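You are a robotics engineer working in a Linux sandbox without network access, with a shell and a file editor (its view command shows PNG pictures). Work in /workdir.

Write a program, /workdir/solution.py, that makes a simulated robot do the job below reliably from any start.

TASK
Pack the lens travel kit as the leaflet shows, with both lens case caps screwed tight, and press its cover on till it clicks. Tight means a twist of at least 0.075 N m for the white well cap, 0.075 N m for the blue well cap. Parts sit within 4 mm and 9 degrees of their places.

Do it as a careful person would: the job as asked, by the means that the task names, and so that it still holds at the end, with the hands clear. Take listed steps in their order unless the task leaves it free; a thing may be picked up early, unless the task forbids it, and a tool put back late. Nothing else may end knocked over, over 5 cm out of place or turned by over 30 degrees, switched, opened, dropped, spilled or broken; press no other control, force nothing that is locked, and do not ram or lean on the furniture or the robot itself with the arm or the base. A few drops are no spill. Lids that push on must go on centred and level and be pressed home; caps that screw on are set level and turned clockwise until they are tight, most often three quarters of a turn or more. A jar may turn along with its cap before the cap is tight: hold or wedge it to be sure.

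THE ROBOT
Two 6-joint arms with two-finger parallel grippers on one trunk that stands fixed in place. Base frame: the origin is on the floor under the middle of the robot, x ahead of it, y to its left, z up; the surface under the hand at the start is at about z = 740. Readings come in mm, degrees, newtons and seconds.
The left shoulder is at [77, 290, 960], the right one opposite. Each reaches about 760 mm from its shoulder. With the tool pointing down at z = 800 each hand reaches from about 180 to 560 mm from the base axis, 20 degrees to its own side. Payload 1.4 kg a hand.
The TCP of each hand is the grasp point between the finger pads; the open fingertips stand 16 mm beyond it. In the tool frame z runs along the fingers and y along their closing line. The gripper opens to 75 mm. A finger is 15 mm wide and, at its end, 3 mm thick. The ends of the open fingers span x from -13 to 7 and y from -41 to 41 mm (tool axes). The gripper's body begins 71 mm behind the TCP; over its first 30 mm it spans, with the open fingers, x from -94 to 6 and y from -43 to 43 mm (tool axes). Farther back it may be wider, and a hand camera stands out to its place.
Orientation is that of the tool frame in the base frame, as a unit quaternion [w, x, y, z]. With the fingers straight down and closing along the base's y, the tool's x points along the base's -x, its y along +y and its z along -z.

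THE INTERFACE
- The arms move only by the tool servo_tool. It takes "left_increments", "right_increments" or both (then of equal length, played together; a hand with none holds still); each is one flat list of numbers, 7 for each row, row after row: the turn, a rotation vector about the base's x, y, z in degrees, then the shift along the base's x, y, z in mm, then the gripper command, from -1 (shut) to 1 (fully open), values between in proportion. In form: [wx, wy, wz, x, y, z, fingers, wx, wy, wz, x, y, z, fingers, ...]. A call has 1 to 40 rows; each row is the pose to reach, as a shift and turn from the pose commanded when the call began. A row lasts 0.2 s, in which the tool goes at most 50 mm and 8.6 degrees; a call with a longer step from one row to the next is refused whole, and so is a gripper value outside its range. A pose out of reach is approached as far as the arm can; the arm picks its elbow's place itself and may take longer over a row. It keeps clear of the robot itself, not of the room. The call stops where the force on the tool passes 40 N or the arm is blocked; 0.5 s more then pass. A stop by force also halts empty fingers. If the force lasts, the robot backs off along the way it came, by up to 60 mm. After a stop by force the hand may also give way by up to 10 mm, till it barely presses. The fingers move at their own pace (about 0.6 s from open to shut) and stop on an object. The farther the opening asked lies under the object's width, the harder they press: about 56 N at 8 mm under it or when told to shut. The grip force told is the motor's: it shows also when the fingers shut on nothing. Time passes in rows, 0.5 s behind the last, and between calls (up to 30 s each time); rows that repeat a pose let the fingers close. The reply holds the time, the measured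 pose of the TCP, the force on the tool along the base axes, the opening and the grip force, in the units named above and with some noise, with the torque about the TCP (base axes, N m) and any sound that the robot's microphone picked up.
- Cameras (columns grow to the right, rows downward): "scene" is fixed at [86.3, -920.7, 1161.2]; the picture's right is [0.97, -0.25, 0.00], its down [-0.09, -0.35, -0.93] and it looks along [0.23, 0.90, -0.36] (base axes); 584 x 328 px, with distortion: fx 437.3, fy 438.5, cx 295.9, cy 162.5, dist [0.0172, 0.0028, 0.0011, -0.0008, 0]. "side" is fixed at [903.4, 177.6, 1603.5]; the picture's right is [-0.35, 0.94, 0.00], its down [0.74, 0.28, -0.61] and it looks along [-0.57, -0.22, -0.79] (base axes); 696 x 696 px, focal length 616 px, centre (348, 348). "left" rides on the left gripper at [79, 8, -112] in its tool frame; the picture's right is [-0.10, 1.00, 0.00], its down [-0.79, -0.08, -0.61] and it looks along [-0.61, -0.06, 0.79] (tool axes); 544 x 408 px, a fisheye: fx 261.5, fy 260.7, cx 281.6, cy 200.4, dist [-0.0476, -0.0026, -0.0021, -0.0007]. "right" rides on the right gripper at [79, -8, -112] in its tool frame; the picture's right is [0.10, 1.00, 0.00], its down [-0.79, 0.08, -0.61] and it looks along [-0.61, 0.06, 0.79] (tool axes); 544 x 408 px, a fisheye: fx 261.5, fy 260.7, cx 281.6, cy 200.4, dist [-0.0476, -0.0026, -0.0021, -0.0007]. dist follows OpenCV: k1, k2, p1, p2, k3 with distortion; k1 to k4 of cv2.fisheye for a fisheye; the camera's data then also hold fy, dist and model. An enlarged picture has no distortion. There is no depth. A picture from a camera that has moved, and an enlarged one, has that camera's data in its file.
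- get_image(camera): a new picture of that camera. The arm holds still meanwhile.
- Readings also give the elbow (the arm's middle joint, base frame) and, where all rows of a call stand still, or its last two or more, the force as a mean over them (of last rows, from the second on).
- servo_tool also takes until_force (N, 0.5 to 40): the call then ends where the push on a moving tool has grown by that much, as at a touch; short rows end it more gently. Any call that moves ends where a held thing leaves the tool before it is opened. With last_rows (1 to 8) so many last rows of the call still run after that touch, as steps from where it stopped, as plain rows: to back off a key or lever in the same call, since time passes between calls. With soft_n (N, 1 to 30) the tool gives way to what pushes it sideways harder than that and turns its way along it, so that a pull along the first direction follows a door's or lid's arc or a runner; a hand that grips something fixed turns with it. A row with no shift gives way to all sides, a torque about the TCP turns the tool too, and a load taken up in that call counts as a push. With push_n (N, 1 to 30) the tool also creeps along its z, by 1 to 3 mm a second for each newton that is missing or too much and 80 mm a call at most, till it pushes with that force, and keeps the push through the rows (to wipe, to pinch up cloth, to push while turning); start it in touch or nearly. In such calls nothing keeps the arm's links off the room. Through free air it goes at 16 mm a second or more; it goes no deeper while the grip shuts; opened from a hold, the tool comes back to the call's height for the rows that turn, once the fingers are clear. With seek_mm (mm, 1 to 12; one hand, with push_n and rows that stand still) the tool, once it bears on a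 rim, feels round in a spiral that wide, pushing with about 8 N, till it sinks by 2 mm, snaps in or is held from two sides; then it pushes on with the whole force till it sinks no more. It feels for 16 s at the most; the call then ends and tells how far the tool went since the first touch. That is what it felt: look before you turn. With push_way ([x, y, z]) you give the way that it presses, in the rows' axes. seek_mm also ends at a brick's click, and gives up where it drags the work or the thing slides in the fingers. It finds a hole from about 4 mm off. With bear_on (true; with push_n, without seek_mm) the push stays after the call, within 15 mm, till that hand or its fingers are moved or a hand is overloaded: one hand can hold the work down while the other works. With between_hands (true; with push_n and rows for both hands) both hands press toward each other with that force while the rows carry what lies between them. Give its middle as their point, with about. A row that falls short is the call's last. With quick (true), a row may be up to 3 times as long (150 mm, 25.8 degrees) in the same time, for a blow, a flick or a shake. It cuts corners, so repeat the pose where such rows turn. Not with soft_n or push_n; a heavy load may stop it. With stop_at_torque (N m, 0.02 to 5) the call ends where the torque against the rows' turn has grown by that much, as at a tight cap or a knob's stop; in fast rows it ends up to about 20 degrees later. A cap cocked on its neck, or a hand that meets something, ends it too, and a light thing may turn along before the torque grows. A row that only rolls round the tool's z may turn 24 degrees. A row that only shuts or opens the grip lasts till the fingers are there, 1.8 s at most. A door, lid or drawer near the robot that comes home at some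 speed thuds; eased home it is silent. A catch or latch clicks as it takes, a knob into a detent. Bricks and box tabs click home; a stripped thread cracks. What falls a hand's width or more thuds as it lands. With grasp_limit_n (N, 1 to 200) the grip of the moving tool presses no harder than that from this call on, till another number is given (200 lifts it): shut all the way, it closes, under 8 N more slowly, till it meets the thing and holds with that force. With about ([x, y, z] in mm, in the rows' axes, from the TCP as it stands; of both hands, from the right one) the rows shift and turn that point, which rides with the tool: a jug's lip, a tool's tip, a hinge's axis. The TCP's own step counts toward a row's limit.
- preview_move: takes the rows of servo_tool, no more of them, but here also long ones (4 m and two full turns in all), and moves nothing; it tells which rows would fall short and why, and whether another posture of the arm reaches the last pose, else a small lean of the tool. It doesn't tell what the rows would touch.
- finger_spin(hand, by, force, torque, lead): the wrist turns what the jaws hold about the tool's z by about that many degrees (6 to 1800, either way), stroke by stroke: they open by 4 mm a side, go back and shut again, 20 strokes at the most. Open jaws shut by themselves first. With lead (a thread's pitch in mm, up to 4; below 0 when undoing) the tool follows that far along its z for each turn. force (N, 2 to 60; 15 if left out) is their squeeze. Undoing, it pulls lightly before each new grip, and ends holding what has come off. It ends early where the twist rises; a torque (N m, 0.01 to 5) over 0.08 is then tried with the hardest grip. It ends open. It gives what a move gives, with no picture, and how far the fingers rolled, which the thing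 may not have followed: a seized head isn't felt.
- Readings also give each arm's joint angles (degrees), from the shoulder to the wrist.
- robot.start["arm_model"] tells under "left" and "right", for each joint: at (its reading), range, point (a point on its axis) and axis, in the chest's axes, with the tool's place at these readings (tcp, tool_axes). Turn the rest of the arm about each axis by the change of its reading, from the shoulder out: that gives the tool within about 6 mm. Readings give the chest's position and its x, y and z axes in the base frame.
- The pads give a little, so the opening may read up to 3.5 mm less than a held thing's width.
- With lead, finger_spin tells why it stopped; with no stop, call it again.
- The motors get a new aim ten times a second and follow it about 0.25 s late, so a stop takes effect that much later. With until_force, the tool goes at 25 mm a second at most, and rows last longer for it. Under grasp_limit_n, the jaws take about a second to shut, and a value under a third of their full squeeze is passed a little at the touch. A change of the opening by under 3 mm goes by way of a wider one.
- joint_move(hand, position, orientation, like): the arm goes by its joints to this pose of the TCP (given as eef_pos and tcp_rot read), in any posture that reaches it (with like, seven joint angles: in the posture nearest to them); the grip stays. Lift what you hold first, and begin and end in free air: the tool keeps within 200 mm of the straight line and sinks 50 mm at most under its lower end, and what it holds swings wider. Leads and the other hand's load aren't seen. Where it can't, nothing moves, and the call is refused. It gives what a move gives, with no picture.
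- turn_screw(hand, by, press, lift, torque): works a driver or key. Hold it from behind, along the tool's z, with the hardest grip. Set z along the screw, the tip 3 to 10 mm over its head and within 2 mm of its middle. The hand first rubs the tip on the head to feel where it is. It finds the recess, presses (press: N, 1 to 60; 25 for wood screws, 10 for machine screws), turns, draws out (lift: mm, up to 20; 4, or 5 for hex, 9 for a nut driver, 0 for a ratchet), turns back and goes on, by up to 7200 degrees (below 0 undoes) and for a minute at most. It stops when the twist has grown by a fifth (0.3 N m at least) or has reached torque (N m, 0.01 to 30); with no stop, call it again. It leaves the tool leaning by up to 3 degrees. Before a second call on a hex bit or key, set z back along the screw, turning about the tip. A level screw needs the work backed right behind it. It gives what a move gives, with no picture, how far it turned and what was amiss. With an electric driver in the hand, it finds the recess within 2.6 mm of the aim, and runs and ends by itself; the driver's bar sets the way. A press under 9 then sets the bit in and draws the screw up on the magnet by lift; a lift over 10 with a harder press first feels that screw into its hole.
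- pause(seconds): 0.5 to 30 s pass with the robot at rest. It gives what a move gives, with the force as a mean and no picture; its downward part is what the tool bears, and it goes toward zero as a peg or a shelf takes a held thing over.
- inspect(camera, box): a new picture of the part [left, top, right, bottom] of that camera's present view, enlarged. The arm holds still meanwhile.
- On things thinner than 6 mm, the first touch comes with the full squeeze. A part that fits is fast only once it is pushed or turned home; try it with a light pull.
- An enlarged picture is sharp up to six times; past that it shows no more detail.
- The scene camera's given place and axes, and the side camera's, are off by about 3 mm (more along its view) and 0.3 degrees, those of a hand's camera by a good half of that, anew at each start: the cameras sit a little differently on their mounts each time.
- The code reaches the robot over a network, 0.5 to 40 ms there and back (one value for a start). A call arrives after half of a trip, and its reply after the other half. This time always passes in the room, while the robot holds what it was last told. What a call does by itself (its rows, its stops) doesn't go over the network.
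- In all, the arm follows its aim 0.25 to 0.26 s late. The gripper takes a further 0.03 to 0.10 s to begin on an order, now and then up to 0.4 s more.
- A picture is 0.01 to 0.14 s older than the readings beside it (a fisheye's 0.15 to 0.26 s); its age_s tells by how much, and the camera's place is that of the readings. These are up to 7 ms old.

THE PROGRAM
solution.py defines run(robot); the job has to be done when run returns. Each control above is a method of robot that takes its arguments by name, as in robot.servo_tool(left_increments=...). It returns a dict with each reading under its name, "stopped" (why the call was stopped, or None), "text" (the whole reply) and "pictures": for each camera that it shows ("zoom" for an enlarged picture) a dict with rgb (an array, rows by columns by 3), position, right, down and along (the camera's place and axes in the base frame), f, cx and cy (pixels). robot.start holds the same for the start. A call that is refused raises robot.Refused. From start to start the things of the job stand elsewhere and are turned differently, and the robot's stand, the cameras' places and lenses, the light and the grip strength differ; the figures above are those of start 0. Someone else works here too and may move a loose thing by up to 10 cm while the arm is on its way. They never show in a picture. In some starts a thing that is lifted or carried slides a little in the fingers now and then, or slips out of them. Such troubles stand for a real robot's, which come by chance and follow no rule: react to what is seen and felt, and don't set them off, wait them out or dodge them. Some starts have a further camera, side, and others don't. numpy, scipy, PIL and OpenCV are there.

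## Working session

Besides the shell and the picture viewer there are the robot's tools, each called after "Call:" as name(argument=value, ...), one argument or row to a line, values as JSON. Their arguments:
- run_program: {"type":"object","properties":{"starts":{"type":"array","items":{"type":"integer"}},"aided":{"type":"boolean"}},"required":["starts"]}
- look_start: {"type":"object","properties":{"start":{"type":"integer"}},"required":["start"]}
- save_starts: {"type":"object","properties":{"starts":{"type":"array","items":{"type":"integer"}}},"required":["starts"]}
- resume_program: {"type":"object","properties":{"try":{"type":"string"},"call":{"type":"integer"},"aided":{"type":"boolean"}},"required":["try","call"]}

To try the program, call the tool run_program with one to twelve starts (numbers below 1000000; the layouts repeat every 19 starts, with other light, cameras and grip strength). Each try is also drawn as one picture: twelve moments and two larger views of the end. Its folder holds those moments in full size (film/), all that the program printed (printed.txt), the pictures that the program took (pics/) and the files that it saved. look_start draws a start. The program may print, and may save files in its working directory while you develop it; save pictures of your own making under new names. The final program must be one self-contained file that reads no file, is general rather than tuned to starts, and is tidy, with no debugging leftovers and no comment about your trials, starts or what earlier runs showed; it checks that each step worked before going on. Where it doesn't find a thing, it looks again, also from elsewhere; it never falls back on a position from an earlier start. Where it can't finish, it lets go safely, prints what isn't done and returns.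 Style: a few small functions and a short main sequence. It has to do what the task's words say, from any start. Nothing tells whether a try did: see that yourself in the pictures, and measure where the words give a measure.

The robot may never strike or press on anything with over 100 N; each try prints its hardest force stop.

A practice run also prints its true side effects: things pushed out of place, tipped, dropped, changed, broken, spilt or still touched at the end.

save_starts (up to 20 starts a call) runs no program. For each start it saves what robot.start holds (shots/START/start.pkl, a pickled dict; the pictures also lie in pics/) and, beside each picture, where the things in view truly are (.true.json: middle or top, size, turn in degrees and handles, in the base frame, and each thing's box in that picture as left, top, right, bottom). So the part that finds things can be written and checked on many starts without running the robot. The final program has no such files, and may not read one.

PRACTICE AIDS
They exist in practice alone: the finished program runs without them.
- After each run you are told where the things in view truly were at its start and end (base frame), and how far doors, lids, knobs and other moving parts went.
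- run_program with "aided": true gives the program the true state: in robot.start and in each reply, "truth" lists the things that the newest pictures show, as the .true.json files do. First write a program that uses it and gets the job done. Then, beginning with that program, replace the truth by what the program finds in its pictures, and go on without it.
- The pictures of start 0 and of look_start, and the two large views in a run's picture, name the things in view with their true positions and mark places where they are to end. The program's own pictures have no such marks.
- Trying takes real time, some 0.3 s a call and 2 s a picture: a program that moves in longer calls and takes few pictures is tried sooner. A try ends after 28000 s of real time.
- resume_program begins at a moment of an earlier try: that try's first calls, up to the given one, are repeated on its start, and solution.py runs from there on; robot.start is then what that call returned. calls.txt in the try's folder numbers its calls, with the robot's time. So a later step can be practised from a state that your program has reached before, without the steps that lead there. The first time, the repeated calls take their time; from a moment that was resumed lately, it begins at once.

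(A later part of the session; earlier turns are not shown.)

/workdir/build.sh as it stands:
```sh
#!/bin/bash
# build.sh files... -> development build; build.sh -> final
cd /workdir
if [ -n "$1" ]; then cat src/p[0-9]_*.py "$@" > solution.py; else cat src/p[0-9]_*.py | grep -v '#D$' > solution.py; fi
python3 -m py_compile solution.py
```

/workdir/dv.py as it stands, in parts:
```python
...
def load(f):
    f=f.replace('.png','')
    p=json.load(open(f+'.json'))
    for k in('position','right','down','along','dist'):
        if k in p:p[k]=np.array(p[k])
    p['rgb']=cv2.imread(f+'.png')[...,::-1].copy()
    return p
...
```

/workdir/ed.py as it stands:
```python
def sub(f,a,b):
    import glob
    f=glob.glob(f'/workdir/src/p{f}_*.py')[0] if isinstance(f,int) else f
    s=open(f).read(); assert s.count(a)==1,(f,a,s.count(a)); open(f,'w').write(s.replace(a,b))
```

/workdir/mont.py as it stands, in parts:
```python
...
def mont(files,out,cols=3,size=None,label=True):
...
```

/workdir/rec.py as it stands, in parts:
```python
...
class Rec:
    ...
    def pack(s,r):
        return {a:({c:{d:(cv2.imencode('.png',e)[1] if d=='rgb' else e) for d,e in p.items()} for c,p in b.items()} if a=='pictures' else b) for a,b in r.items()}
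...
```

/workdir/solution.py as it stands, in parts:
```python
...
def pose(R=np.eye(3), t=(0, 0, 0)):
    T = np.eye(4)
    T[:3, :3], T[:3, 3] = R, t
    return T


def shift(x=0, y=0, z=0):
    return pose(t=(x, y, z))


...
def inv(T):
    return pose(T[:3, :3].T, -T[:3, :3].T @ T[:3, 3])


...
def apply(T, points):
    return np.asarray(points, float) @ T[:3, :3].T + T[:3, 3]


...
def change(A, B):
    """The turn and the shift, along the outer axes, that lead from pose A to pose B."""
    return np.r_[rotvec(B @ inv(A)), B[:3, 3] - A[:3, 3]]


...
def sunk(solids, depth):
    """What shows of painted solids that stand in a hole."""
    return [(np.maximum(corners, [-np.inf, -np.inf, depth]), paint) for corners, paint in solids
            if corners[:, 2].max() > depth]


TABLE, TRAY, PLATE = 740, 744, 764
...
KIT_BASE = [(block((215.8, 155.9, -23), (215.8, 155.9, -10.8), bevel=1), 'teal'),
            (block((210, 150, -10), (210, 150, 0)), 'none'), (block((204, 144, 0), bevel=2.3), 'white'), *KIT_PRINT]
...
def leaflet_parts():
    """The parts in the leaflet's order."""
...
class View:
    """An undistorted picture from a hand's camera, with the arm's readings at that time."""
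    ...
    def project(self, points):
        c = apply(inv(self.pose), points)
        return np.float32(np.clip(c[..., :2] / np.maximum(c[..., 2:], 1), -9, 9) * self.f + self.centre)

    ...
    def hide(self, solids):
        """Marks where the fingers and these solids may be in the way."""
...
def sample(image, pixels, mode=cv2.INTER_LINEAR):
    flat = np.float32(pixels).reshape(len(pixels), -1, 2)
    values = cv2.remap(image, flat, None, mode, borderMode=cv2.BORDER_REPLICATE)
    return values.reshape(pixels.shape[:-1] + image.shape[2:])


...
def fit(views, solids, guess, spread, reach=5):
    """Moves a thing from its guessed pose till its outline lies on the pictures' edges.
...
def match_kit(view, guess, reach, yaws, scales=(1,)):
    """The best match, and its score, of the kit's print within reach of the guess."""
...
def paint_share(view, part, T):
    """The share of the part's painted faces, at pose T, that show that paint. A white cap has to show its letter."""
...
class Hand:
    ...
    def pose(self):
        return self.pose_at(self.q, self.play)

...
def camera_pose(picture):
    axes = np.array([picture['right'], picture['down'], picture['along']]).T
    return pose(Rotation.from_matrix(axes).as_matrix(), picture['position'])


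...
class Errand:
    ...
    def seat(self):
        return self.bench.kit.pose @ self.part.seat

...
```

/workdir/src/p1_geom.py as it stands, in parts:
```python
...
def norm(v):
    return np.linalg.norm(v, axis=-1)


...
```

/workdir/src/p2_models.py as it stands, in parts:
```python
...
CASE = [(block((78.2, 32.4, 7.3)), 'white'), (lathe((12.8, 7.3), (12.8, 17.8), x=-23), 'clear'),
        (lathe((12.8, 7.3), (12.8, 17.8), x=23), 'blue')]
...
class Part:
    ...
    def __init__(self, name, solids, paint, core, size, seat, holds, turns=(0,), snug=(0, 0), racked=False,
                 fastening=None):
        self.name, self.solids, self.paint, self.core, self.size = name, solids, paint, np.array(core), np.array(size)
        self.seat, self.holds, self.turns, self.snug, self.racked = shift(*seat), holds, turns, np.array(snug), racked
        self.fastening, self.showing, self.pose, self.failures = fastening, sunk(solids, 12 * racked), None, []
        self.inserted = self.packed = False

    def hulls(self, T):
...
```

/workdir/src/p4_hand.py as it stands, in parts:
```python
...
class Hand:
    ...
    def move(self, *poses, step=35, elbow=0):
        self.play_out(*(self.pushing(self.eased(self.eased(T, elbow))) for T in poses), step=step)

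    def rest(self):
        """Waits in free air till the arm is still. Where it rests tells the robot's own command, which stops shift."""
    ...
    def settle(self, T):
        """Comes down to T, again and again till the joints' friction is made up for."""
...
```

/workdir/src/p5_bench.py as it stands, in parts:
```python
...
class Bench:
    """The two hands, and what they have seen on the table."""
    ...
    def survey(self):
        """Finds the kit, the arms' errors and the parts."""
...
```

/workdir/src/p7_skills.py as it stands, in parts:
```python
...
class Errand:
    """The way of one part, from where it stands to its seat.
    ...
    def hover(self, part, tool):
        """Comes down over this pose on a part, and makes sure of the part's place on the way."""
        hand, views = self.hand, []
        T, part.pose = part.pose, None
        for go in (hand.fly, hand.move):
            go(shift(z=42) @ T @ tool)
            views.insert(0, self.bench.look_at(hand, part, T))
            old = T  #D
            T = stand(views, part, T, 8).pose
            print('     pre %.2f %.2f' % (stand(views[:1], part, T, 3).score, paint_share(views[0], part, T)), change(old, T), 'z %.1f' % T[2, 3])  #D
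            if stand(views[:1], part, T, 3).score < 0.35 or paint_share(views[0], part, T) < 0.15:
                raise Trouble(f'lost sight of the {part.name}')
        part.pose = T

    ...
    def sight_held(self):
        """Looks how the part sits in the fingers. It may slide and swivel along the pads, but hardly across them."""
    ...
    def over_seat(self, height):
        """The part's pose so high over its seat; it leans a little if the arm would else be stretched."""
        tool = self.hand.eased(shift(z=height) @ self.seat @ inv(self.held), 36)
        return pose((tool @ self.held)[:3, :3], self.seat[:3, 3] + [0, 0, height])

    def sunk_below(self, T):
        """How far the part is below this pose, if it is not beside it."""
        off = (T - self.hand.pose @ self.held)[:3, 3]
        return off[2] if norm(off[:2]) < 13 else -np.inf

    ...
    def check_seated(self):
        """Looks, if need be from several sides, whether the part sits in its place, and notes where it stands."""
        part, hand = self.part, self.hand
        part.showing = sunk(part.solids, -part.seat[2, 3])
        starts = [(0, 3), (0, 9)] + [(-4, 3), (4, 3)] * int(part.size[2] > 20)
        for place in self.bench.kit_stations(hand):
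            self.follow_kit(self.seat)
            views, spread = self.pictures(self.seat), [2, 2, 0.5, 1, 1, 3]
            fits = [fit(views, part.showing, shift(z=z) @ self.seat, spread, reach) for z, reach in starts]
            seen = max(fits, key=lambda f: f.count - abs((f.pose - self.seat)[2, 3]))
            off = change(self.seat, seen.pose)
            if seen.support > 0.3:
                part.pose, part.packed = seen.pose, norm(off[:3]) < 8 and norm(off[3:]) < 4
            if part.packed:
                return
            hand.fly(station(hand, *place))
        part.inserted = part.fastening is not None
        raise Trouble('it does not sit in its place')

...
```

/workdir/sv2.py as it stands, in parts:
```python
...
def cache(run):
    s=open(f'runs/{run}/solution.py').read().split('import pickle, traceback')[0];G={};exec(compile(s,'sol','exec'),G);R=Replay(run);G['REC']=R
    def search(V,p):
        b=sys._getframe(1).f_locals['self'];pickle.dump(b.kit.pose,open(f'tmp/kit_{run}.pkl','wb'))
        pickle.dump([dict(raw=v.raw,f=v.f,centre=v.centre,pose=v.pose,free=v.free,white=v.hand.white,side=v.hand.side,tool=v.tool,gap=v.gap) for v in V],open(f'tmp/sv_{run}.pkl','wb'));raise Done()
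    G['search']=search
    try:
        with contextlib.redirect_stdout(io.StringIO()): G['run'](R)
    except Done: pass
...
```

```bash
cd /workdir; cp solution.py bak/solution_043.py; cat runs/043_start245/calls.txt | sed -n '100,135p' | cut -c1-200; ls runs/043_start245/pics | wc -l;  ls runs/043_start245/pics | head -5; ls runs/043_start245/film; cat mont.py
```

```text
100 155.1 s inspect
101 155.3 s inspect
102 164.2 s servo_tool
103 165.9 s servo_tool
104 167.6 s servo_tool
105 168.7 s pause
106 176.8 s servo_tool
107 177.8 s servo_tool
108 178.7 s servo_tool
109 179.8 s servo_tool
110 181.3 s servo_tool
111 182.4 s pause
112 182.4 s inspect
113 182.5 s inspect
114 182.5 s inspect
115 182.6 s inspect
116 189.2 s servo_tool
117 190.2 s pause
118 190.2 s inspect
119 192.0 s servo_tool
120 193.0 s pause
121 193.0 s inspect
122 197.6 s servo_tool
123 198.6 s pause
124 198.7 s inspect
125 200.4 s servo_tool
126 201.4 s pause
127 201.5 s inspect
128 203.9 s servo_tool
129 205.0 s servo_tool
130 206.5 s servo_tool
131 210.5 s servo_tool
132 211.5 s pause
133 211.5 s inspect
134 213.1 s servo_tool
135 214.8 s servo_tool
1050
000_left.json
000_left.png
000_right.json
000_right.png
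000_scene.json
00_0s.png
01_56s.png
02_136s.png
03_223s.png
04_349s.png
05_543s.png
06_834s.png
07_1028s.png
08_1287s.png
09_1585s.png
10_1949s.png
11_2397s.png
import sys,cv2,numpy as np
def mont(files,out,cols=3,size=None,label=True):
    ims=[cv2.imread(f) if isinstance(f,str) else f for f in files]
    if size: ims=[cv2.resize(i,None,fx=size/i.shape[1],fy=size/i.shape[1],interpolation=cv2.INTER_AREA) for i in ims]
    h=max(i.shape[0] for i in ims);w=max(i.shape[1] for i in ims)
    rows=(len(ims)+cols-1)//cols
    M=np.zeros((rows*h,cols*w,3),np.uint8)
    for k,i in enumerate(ims):
        y,x=k//cols*h,k%cols*w
        M[y:y+i.shape[0],x:x+i.shape[1]]=i
        if label and isinstance(files[k],str): cv2.putText(M,files[k].split('/')[-1][:-4],(x+3,y+14),0,0.5,(0,255,255),1)
    cv2.imwrite(out,M)
if __name__=='__main__':
    mont(sys.argv[4:],sys.argv[1],int(sys.argv[2]),int(sys.argv[3]) or None)
```

View /workdir/runs/043_start237/film.png

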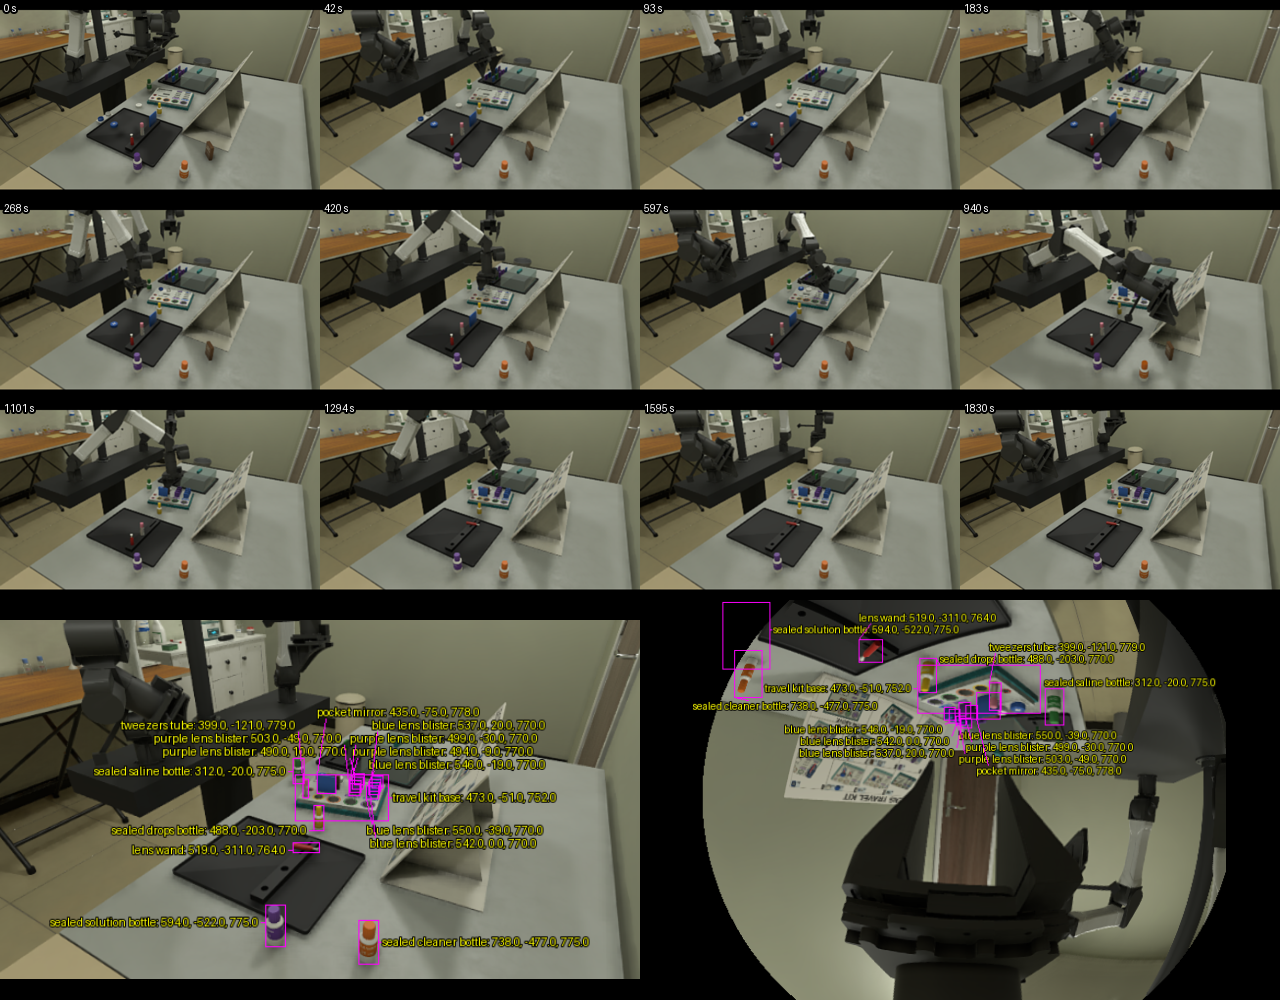

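View /workdir/runs/043_start245/film.png

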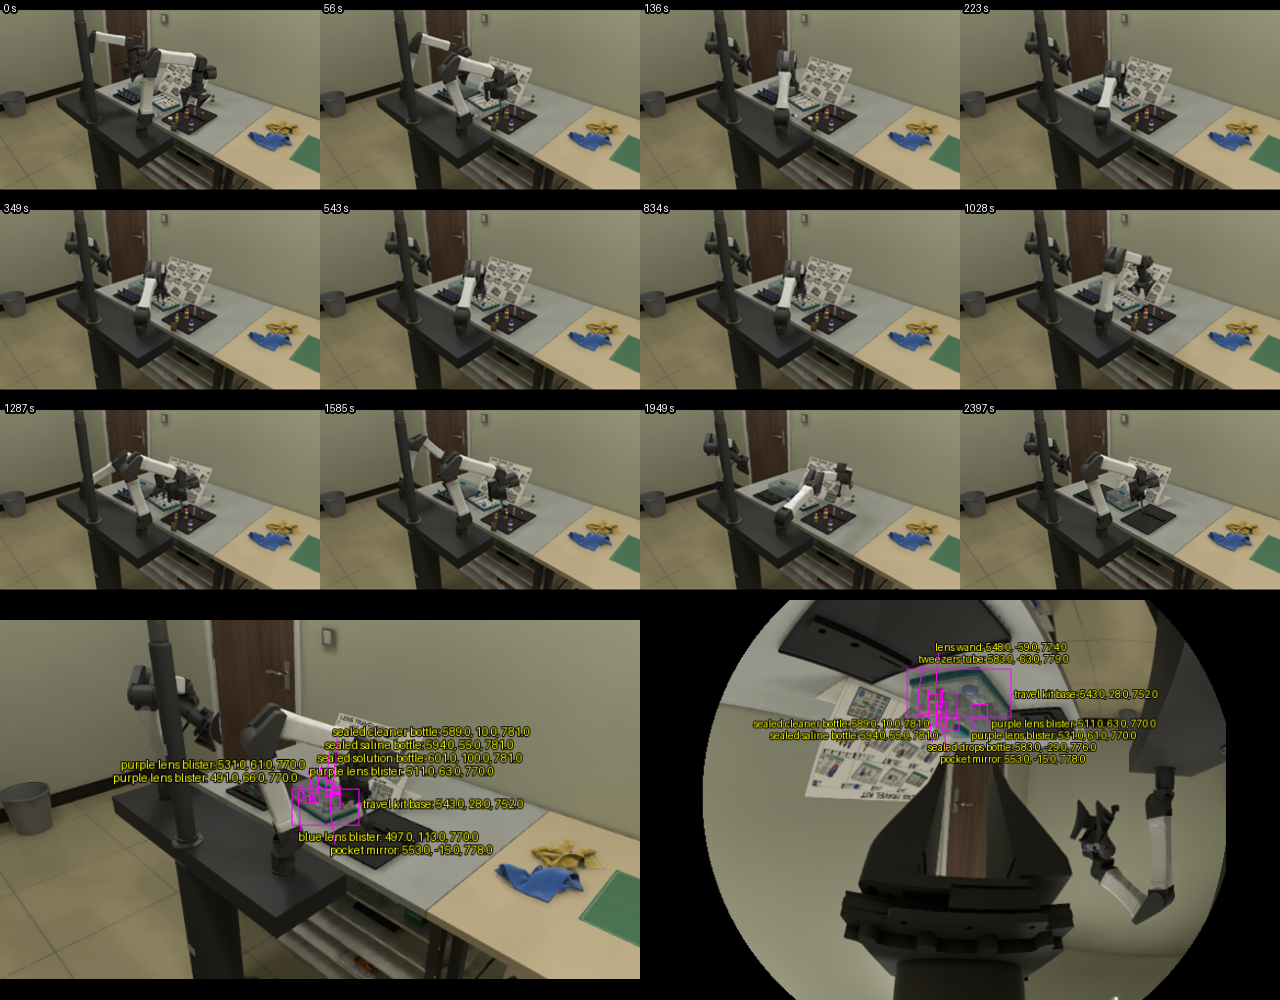

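```bash
cd /workdir && P=runs/043_start245/pics; ls $P | grep png | sed -n '48,75p' | tr '\n' ' '; cat $P/$(ls $P | grep json | sed -n 60p); grep -c inspect <(head -135 runs/043_start245/calls.txt); sed -n '135,175p' runs/043_start245/calls.txt | awk '{printf "%s:%s ",$1,substr($4,1,3)}'
```

```text
1062_zoom.png 1068_zoom.png 1072_zoom.png 1073_zoom.png 1074_zoom.png 1075_zoom.png 1082_zoom.png 1083_zoom.png 1084_zoom.png 1085_zoom.png 1088_zoom.png 1091_zoom.png 1097_zoom.png 1101_zoom.png 1102_zoom.png 1103_zoom.png 1104_zoom.png 1112_zoom.png 1113_zoom.png 1114_zoom.png 1115_zoom.png 1118_zoom.png 1122_zoom.png 1128_zoom.png 112_zoom.png 1132_zoom.png 1133_zoom.png 1134_zoom.png {"position": [435.0, 140.1, 973.0], "right": [0.2373, 0.9711, 0.0279], "down": [0.4772, -0.1415, 0.8674], "along": [0.8462, -0.1924, -0.497], "f": 350.5, "cx": 503.2, "cy": 539.8, "age_s": 0.217}45
135:ser 136:pau 137:ins 138:ins 139:ins 140:ins 141:ser 142:ser 143:ser 144:pau 145:ser 146:ser 147:ser 148:pau 149:ins 150:ins 151:ins 152:ins 153:ser 154:ser 155:ser 156:pau 157:ser 158:ser 159:ser 160:pau 161:ins 162:ins 163:ins 164:ins 165:ser 166:ser 167:ser 168:pau 169:ser 170:ser 171:ser 172:pau 173:ins 174:ins 175:ins 
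```

```bash
cd /workdir && P=runs/043_start245/pics; python3 mont.py tmp/m.png 4 380 $P/{113,115,124,127,138,140,150,152,162,164,174,176}_zoom.png
```

```text
[ WARN:0@0.007] global loadsave.cpp:275 findDecoder imread_('runs/043_start245/pics/113_zoom.png'): can't open/read file: check file path/integrity
[ WARN:0@0.007] global loadsave.cpp:275 findDecoder imread_('runs/043_start245/pics/115_zoom.png'): can't open/read file: check file path/integrity
[ WARN:0@0.007] global loadsave.cpp:275 findDecoder imread_('runs/043_start245/pics/124_zoom.png'): can't open/read file: check file path/integrity
[ WARN:0@0.007] global loadsave.cpp:275 findDecoder imread_('runs/043_start245/pics/127_zoom.png'): can't open/read file: check file path/integrity
[ WARN:0@0.007] global loadsave.cpp:275 findDecoder imread_('runs/043_start245/pics/138_zoom.png'): can't open/read file: check file path/integrity
[ WARN:0@0.007] global loadsave.cpp:275 findDecoder imread_('runs/043_start245/pics/140_zoom.png'): can't open/read file: check file path/integrity
[ WARN:0@0.007] global loadsave.cpp:275 findDecoder imread_('runs/043_start245/pics/150_zoom.png'): can't open/read file: check file path/integrity
[ WARN:0@0.007] global loadsave.cpp:275 findDecoder imread_('runs/043_start245/pics/152_zoom.png'): can't open/read file: check file path/integrity
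[ WARN:0@0.015] global loadsave.cpp:275 findDecoder imread_('runs/043_start245/pics/164_zoom.png'): can't open/read file: check file path/integrity
Traceback (most recent call last):
  File "/workdir/mont.py", line 14, in <module>
    mont(sys.argv[4:],sys.argv[1],int(sys.argv[2]),int(sys.argv[3]) or None)
    ~~~~^^^^^^^^^^^^^^^^^^^^^^^^^^^^^^^^^^^^^^^^^^^^^^^^^^^^^^^^^^^^^^^^^^^^
  File "/workdir/mont.py", line 4, in mont
    if size: ims=[cv2.resize(i,None,fx=size/i.shape[1],fy=size/i.shape[1],interpolation=cv2.INTER_AREA) for i in ims]
                                            ^^^^^^^
AttributeError: 'NoneType' object has no attribute 'shape'
```

View /workdir/tmp/m.png

```text
The path /workdir/tmp/m.png does not exist. Please provide a valid path.
```

```bash
cd /workdir && P=runs/043_start245/pics; ls $P | grep zoom.png | sort -n | cut -d_ -f1 | sed -n '30,75p' | tr '\n' ' '; F=($(ls $P | grep zoom.png | sort -n)); python3 mont.py tmp/m.png 4 380 $(for i in 38 40 43 46 48 50 52 54 56 58 60 64; do echo $P/${F[$i]}; done)
```

```text
100 103 112 116 117 118 119 132 133 134 135 139 142 145 149 156 160 161 162 163 173 174 175 176 186 187 188 189 199 200 201 202 212 213 214 215 225 226 227 228 238 239 240 241 251 252 
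```

View /workdir/tmp/m.png

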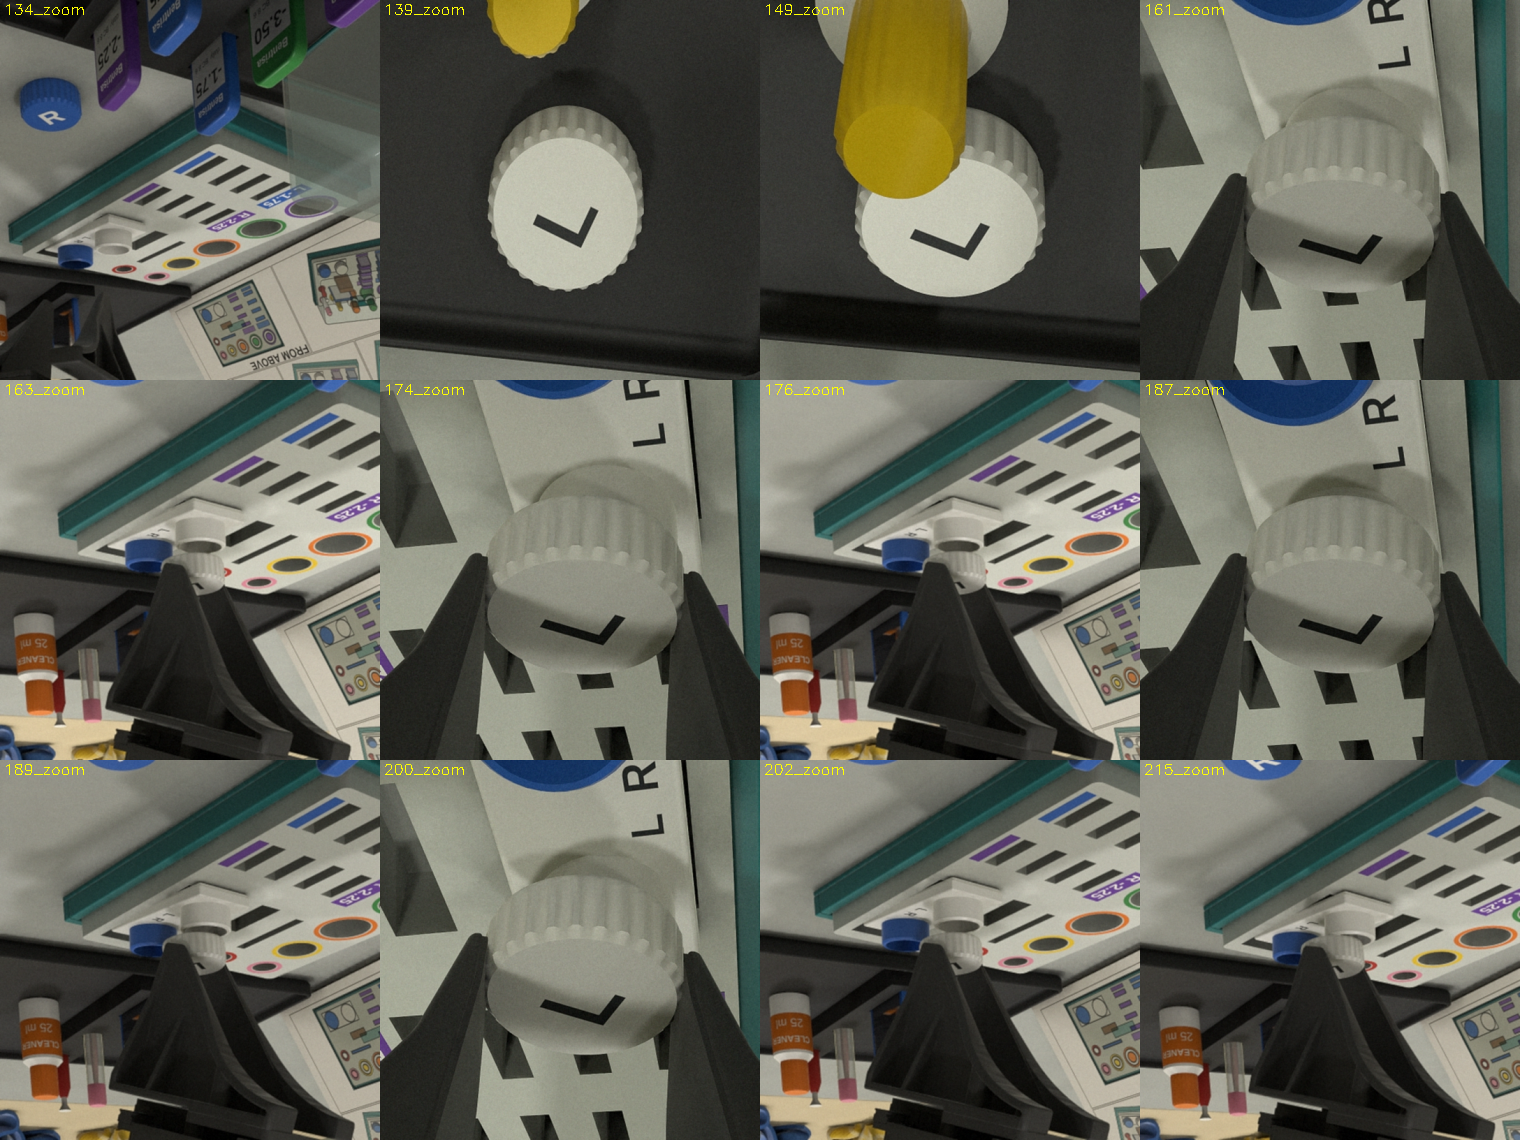

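```bash
cd /workdir && P=runs/043_start245/pics; F=($(ls $P | grep zoom.png | sort -n)); python3 - <<'E'
import glob,json,numpy as np,cv2
from mont import mont
P='/workdir/runs/043_start245/pics/'
F=sorted(glob.glob(P+'*_zoom.json'),key=lambda f:int(f.split('/')[-1].split('_')[0]))
J=[json.load(open(f)) for f in F]
ref=json.load(open(P+'163_zoom.json'))
S=[f[:-4]+'png' for f,j in zip(F,J) if np.linalg.norm(np.subtract(j['position'],ref['position']))<25 and j['f']>0.8*ref['f']]
print([int(f.split('/')[-1].split('_')[0]) for f in S])
n=[int(f.split('/')[-1].split('_')[0]) for f in S]
k=[0,1,14,26,37,38,39,40,41,42]
mont([P+'117_zoom.png',P+'133_zoom.png']+[S[i] for i in k],'/workdir/tmp/m.png',4,380)
E
sed -n '106,122p' runs/043_start245/calls.txt | awk '{printf "%s:%s ",$1,substr($4,1,3)}'; grep -h -A14 "== lens case" runs/042_start226/printed.txt | cut -c1-150; cat > q.py <<'E'
import glob,re,numpy as np
for d in sorted(glob.glob('/workdir/runs/0[34][0-9]_*')):
    t=open(d+'/printed.txt').read()
    if d.split('/')[-1]<'035': continue
    for blk in t.split('== ')[1:]:
        if blk.startswith('lens case') and ' home ' in blk:
            h=re.findall(r' home \[(.*?)\]',blk)[-1];v=np.array(h.split(),float)
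            print('%.1f/%.0f'%(v[5],v[1]),end=' ')
E
python3 q.py
```

```text
[119, 135, 163, 176, 189, 202, 215, 228, 241, 254, 268, 281, 294, 307, 384, 397, 410, 422, 435, 447, 460, 472, 485, 497, 509, 522, 600, 612, 625, 638, 651, 664, 677, 691, 704, 716, 729, 742, 1000, 1053, 1364, 1375, 1465, 1476, 1496, 1506, 1526, 1537, 1556, 1567, 1594, 1610, 1631, 1641, 1661, 1671]
106:ser 107:ser 108:ser 109:ser 110:ser 111:pau 112:ins 113:ins 114:ins 115:ins 116:ser 117:pau 118:ins 119:ser 120:pau 121:ins 122:ser == lens case 79 right cost 1.1 width 26 tilt 5 z 27 [379.81 -73.1  739.4 ] 
     rest right [ 0.04 -0.04 -0.34 -1.12  1.06  1.52] e 72
     pre 0.62 0.99 [ 0.05 -0.01 -0.85 -1.21 -1.97  0.26] z 739.7
     rest right [ 0.05 -0.01 -0.04  1.17  1.5   2.7 ] e 84
     pre 0.85 0.99 [ 0.14  0.07  0.76  0.8   0.47 -0.04] z 739.6
     settle [-1.43 -0.82 -1.1 ] e 87
     settle [1.25 1.32 1.53] e 88
     settle [-0.12  0.17  0.68] e 88
     gap 24.5 51.7
     rest right [ 0.02 -0.18  0.14 -1.55  0.29 -0.9 ] e 51
     kit right 1.00 1227 [-0.04 -0.04 -0.08 -0.2  -1.08 -0.11]
     rest right [ 0.16 -0.18  0.27 -0.42 -0.07  1.19] e 68
     kit right 1.00 1127 [ 0.02 -0.01 -0.05  0.82 -0.53 -0.38]
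     kit left 0.90 927 [ 0.42  0.12  0.08 -0.89  1.65 -3.69]
     seen 0.76 [215, 142] [-0.88 -0.    0.37 -0.07 -0.03 -0.81]
-0.7/0 -0.3/-0 -0.6/-1 -1.6/0 -0.4/0 -0.2/-0 -0.8/0 -0.5/-0 -1.2/-1 -1.3/-0 -0.7/0 -0.0/0 -0.5/-0 -0.9/-0 -0.4/-0 -0.7/-0 -1.2/0 -0.0/-0 -1.0/-0 -0.7/-0 -1.0/-0 -0.9/0 -0.9/-0 -0.5/0 0.3/0 -0.7/-0 -0.6/0 0.2/-0 -0.4/0 -0.1/-0 -0.7/-0 1.2/0 -0.5/0 -0.6/-0 -0.8/-0 -0.9/-0 0.1/0 -0.5/-1 -1.1/0 0.3/-1 -0.3/0 -0.6/-0 -0.3/-0 -0.5/0 -0.7/0 -0.7/-0 -1.5/-0 -0.9/0 -1.0/-0 -0.1/-0 -0.6/-0 -0.6/-0 -1.7/-0 -0.4/0 -0.8/0 0.4/0 -0.8/0 -1.0/-0 -1.1/0 0.9/-1 0.5/0 
```

View /workdir/tmp/m.png

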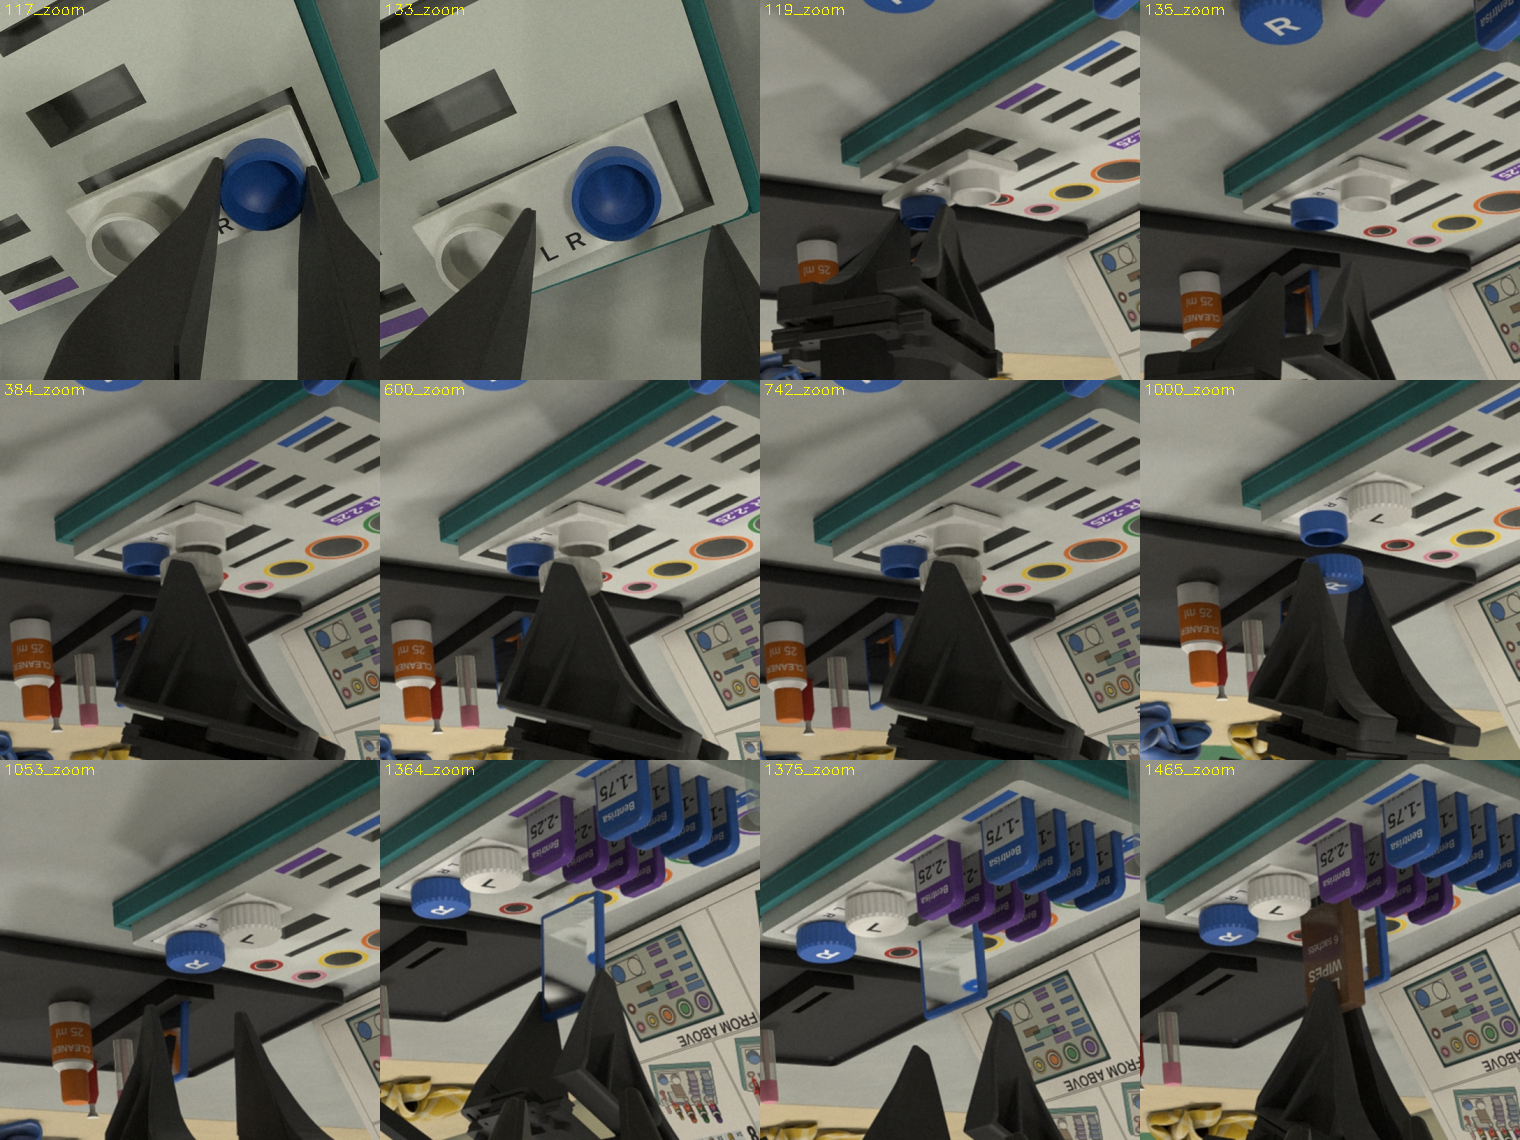

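```bash
cd /workdir && cat off.py | head -20; cat > t16.py <<'E'
# t16.py : the case's seat check on saved pictures
import sys,glob,json
exec(open('/workdir/solution.py').read().split('import pickle, traceback')[0])
np.set_printoptions(precision=1,suppress=True,linewidth=200,floatmode='fixed')
def view(f,white):
    j=json.load(open(f[:-3]+'json'));v=View.__new__(View);v.raw=cv2.imread(f)[...,::-1].copy();v.f=j['f'];v.centre=np.array([j['cx'],j['cy']])-.5
    v.pose=camera_pose(j);v.rgb=cv2.GaussianBlur(np.float32(v.raw/white),(0,0),.8);v.free=np.ones(v.raw.shape[:2],np.uint8)
    return v
def pair(a,b,kit,mask):
    k=view(a,170.)
    if kit is None: g=match_kit(k,shift(430,30,PLATE),200,range(0,360,5)).pose
    else: g=kit
    g=match_kit(k,g,60,range(-9,10,3),(.88,.94,1,1.06,1.12)).pose
    for r in (8,5,3): s=fit([k],KIT_BASE,g,[5,5,5,30,30,30],r);g=s.pose
    if kit is None: kit=g
    w=np.percentile(sample(k.raw,k.project(apply(g,[[x,y,0] for x in (-98,-54,-5,70,98) for y in (-26,-6,28,68)]))),70,axis=0)
    v=view(b,w);v.pose=kit@inv(g)@v.pose
    if mask is not None:
        v.tool=v.pose@inv(mask);v.gap=44;v.hide([])
    return v,kit,s.support
part=leaflet_parts()[0];show=sunk(part.solids,6)
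for d in sorted(x for a in sys.argv[1:] for x in glob.glob('/workdir/runs/'+a)):
    F=sorted(glob.glob(d+'/pics/*_zoom.png'),key=lambda f:int(f.split('/')[-1].split('_')[0]));N=[int(f.split('/')[-1].split('_')[0]) for f in F]
    Q=[i for i in range(25,70) if N[i+3]==N[i]+3];i=next(a for a,b in zip(Q,Q[1:]+[999]) if b>a+5)
    z=np.array([-.61,.06,.79]);x=np.array([.1,1,0]);M=camera_pose(dict(right=x,down=[-.79,.08,-.61],along=z,position=[79,-8,-112]))
    v1,kit,s1=pair(F[i],F[i+1],None,M);v2,_,s2=pair(F[i+2],F[i+3],kit,None);V=[v1]+[v2]*int(s2>.5);seat=kit@part.seat
    out=[]
    for x,y,r in [(0,0,3),(0,0,9),(-9,0,6),(9,0,6),(0,-7,6),(0,7,6)]:
        f=fit(V,show,seat@shift(x,y,2*(r==6)),[2,2,.5,1,1,3],r);o=change(np.eye(4),inv(seat)@f.pose);out.append('%d/%.2f(%.0f,%.1f)'%(f.count,f.support,norm(o[:3]),norm(o[3:])))
    print(d[-3:],N[i],'%.2f %.2f'%(s1,s2),'paint',*['%.2f'%paint_share(v,part,seat) for v in V],*out,flush=True)
E
export OMP_NUM_THREADS=1; (timeout 200 python3 t16.py '042*' > tmp/a.txt 2>&1 &) ; timeout 200 python3 t16.py '043*'; sleep 3; cat tmp/a.txt; cat > q.py <<'E'
import glob,re,numpy as np,collections
D=collections.defaultdict(list)
for d in sorted(glob.glob('/workdir/runs/0[34][0-9]_*')):
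    t=open(d+'/printed.txt').read()
    if d.split('/')[-1]<'035': continue
    for blk in t.split('== ')[1:]:
        if ' home ' in blk:
            h=re.findall(r' home \[(.*?)\]',blk)[-1];v=np.array(h.split(),float)
            D[re.match(r'\D+',blk)[0].split()[-1]].append(np.hypot(*v[3:5]))
for k,v in D.items(): print(k,len(v),np.sort(v)[-8:].round(1))
E
python3 q.py
```

```text
# offline helpers
from dv import *
import time,sys,os
for _f in sorted(glob.glob('/workdir/src/p[0-9]_*.py')): exec(compile(open(_f).read(),_f,'exec'))
class Fake:
    def __init__(s,start): s.start=start
    def inspect(s,**k): return {'pictures':{'zoom':s.pic}}
def survey_views(st):
    L=pickle.load(open(f'/workdir/runs/009_start{st}/log.pkl','rb'))
    rb=Fake(pickle.load(open(f'/workdir/shots/{st}/start.pkl','rb')))
    H={s:Hand(rb,s) for s in('left','right')}; W=[];Z=[]
    for s,r,p,k in L:
        H[s].note(r); rb.pic=p; W.append(H[s].look())
        if k: rb.pic=k; Z.append(H[s].look())
    return list(H.values()),W,Z
def show(view,items,scale=1):
    im=cv2.resize(np.uint8(np.clip(view.raw/view.hand.white*215,0,255)),None,fx=scale,fy=scale,interpolation=cv2.INTER_CUBIC)
    for c in cv2.findContours(view.free,cv2.RETR_LIST,cv2.CHAIN_APPROX_SIMPLE)[0]: cv2.polylines(im,[np.int32(c*scale)],True,(255,140,0),1)
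    for solids,T in items:
        X=outline(view,solids,T)[0]
235 122 0.90 0.47 paint 0.99 269/0.80(1,0.1) 269/0.80(1,0.2) 69/0.20(1,8.8) 84/0.25(0,10.2) 88/0.26(1,7.7) 71/0.21(1,6.7)
236 123 0.93 0.98 paint 0.96 0.97 468/0.77(1,1.1) 470/0.78(1,1.1) 273/0.45(1,5.0) 147/0.24(2,10.4) 139/0.23(2,7.1) 454/0.76(1,1.3)
237 122 0.69 0.91 paint 0.96 0.97 460/0.82(1,1.1) 453/0.81(1,1.1) 168/0.29(1,6.6) 166/0.29(1,11.0) 303/0.51(1,9.4) 261/0.48(2,6.2)
238 125 0.68 0.30 paint 0.99 234/0.78(1,0.7) 232/0.78(1,0.7) 55/0.19(1,9.1) 117/0.38(1,7.4) 76/0.25(0,8.2) 41/0.14(2,7.3)
239 125 1.00 0.94 paint 0.99 1.00 444/0.79(1,0.6) 445/0.79(1,0.6) 249/0.44(1,7.4) 191/0.34(1,7.1) 162/0.29(2,6.3) 171/0.31(2,4.4)
240 138 0.99 0.93 paint 0.99 0.99 413/0.83(0,0.8) 413/0.83(0,0.7) 125/0.25(1,8.9) 163/0.31(0,6.9) 214/0.44(1,6.4) 404/0.81(1,1.3)
241 198 0.00 0.00 paint 0.00 0/0.00(0,0.0) 0/0.00(0,0.0) 0/0.00(0,9.2) 0/0.00(0,9.2) 0/0.00(0,7.3) 0/0.00(0,7.3)
242 125 0.62 0.15 paint 0.95 241/0.69(1,2.0) 237/0.68(2,2.1) 102/0.29(1,8.3) 141/0.41(3,8.8) 66/0.19(1,7.5) 57/0.16(1,7.6)
243 123 0.84 0.91 paint 0.98 0.91 398/0.68(1,0.9) 401/0.68(1,0.9) 211/0.36(1,9.2) 242/0.41(1,8.8) 155/0.26(2,7.2) 136/0.23(2,5.7)
244 123 0.54 0.97 paint 0.98 0.97 429/0.83(1,0.6) 431/0.83(1,0.6) 183/0.36(0,7.0) 201/0.38(3,10.6) 133/0.25(1,7.9) 431/0.84(1,1.1)
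245 132 0.99 0.91 paint 0.60 0.76 186/0.37(4,2.2) 136/0.26(3,2.2) 401/0.82(4,9.7) 109/0.21(2,10.6) 116/0.23(2,8.1) 251/0.49(4,6.7)
246 123 0.99 0.89 paint 1.00 0.98 465/0.86(0,0.6) 467/0.86(0,0.6) 235/0.44(2,10.4) 227/0.43(3,6.6) 279/0.50(1,2.9) 129/0.24(3,5.8)
223 120 0.00 0.14 paint 0.00 0/0.00(0,0.0) 0/0.00(0,0.0) 0/0.00(0,9.2) 0/0.00(0,9.2) 0/0.00(0,7.3) 0/0.00(0,7.3)
224 124 0.87 0.92 paint 0.98 0.93 423/0.72(1,0.7) 422/0.72(1,0.7) 230/0.39(0,8.1) 215/0.37(0,8.5) 170/0.29(2,7.1) 139/0.24(3,5.3)
225 124 0.51 0.97 paint 0.96 0.94 422/0.84(1,1.2) 423/0.84(1,1.2) 135/0.28(0,8.3) 173/0.34(1,10.5) 133/0.25(0,7.9) 135/0.27(2,5.1)
226 127 0.99 0.92 paint 0.98 0.99 417/0.85(0,0.8) 416/0.85(0,0.8) 135/0.28(3,7.4) 214/0.42(0,5.8) 163/0.34(3,6.1) 403/0.83(1,1.3)
227 130 0.99 0.95 paint 0.98 0.99 466/0.87(0,0.9) 466/0.87(0,0.9) 237/0.44(2,7.8) 137/0.26(2,7.3) 131/0.23(2,7.3) 172/0.32(3,5.4)
228 124 0.00 0.00 paint 0.00 0/0.00(0,0.0) 0/0.00(0,0.0) 0/0.00(0,9.2) 0/0.00(0,9.2) 0/0.00(0,7.3) 0/0.00(0,7.3)
229 121 0.82 0.95 paint 0.97 0.97 409/0.85(1,0.9) 408/0.85(1,0.9) 222/0.48(0,8.5) 160/0.32(2,10.6) 142/0.28(0,7.8) 415/0.86(1,0.9)
230 122 0.94 0.98 paint 0.99 0.92 371/0.68(1,0.8) 379/0.69(1,0.8) 263/0.48(1,8.4) 233/0.43(1,9.0) 143/0.29(2,8.5) 126/0.22(1,4.5)
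231 122 0.63 0.90 paint 0.98 0.85 437/0.76(0,0.9) 436/0.76(0,0.9) 244/0.43(1,9.0) 262/0.46(1,8.5) 177/0.31(2,8.4) 131/0.23(3,6.5)
232 125 0.00 0.13 paint 0.00 0/0.00(0,0.0) 0/0.00(0,0.0) 0/0.00(0,9.2) 0/0.00(0,9.2) 0/0.00(0,7.3) 0/0.00(0,7.3)
233 122 0.99 0.93 paint 0.99 1.00 394/0.80(1,0.4) 397/0.80(1,0.4) 179/0.35(3,6.3) 167/0.35(2,8.5) 262/0.53(3,8.7) 273/0.52(1,6.1)
234 126 0.65 0.32 paint 0.99 211/0.70(1,0.5) 211/0.70(1,0.5) 77/0.27(1,9.1) 89/0.29(1,9.6) 79/0.23(2,8.2) 39/0.14(1,6.4)
case 61 [2.7 2.9 3.1 3.2 3.4 3.4 3.8 6.1]
cap 120 [1.8 1.9 1.9 1.9 2.  2.2 2.2 2.3]
blister 396 [4.2 4.3 4.4 4.5 4.6 4.7 4.7 8.3]
mirror 51 [2.2 2.2 2.2 2.4 2.7 2.7 2.8 3. ]
wipes 54 [3.  3.1 3.2 3.2 3.5 3.9 4.4 4.5]
tube 55 [4.2 4.3 4.4 4.8 4.9 6.3 6.7 7.5]
wand 55 [1.5 1.6 1.6 1.6 1.7 1.8 2.1 2.2]
bottle 208 [2.4 2.4 2.4 2.4 2.5 2.6 2.8 2.9]
cover 55 [2.5 2.5 2.7 2.8 2.8 3.  3.2 3.4]
```

```bash
cd /workdir && cat > q.py <<'E'
from ed import sub
sub(7,'''        starts = [(0, 3), (0, 9)] + [(-4, 3), (4, 3)] * int(part.size[2] > 20)
''','''        starts = [(shift(), 3), (shift(), 9)] + [(shift(z=z), 3) for z in (-4, 4) if part.tall]
        if part.solids is CASE:  # Its pocket is so shallow that it lies almost level if it rides on the rim.
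            starts += [(shift(x, y, 2), 6) for x, y in ((-9, 0), (9, 0), (0, -7), (0, 7))]
''')
sub(7,"fit(views, part.showing, shift(z=z) @ self.seat, spread, reach) for z, reach in starts]","fit(views, part.showing, self.seat @ aside, spread, reach) for aside, reach in starts]")
sub(7,"norm(off[:2]) < 13 else","norm(off[:2]) < (13 if self.part.tall else 7) else")
sub(2,"        self.inserted = self.packed = False\n","        self.tall, self.inserted, self.packed = size[2] > 20, False, False\n")
E
python3 q.py; cat > e18.py <<'E'


_insert=Errand.insert
DONE=set()
def insert(self):
    if DONE: return _insert(self)
    DONE.add(1);hand=self.hand
    hand.move(*(self.over_seat(6 + z) @ inv(self.held) for z in (60, 25, 8)), step=12)
    hand.rest();self.sight_held()
    x,y=((-10,0),(10,0),(-10,0),(0,7))[int(self.bench.kit.pose[0,3])%4];print('NOTE off',x,y)
    hand.settle(self.seat@shift(x,y,6.5)@inv(self.held))
    return True
Errand.insert=insert
_round=Bench.look_round
def look_round(b):
    if b.rounds>1: raise RuntimeError('enough')
    _round(b)
Bench.look_round=look_round
def run(robot):
    bench = Bench(robot)
    bench.survey()
    pack(bench, bench.parts[0])
    print('NOTE packed')
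E
cat > end.py <<'E'

_run2=run
def run(robot):
    _run2(robot)
    raise SystemError('experiment only')
E
echo >> rec.py; ./build.sh e18.py rec.py end.py
```

```text
(no output)
```

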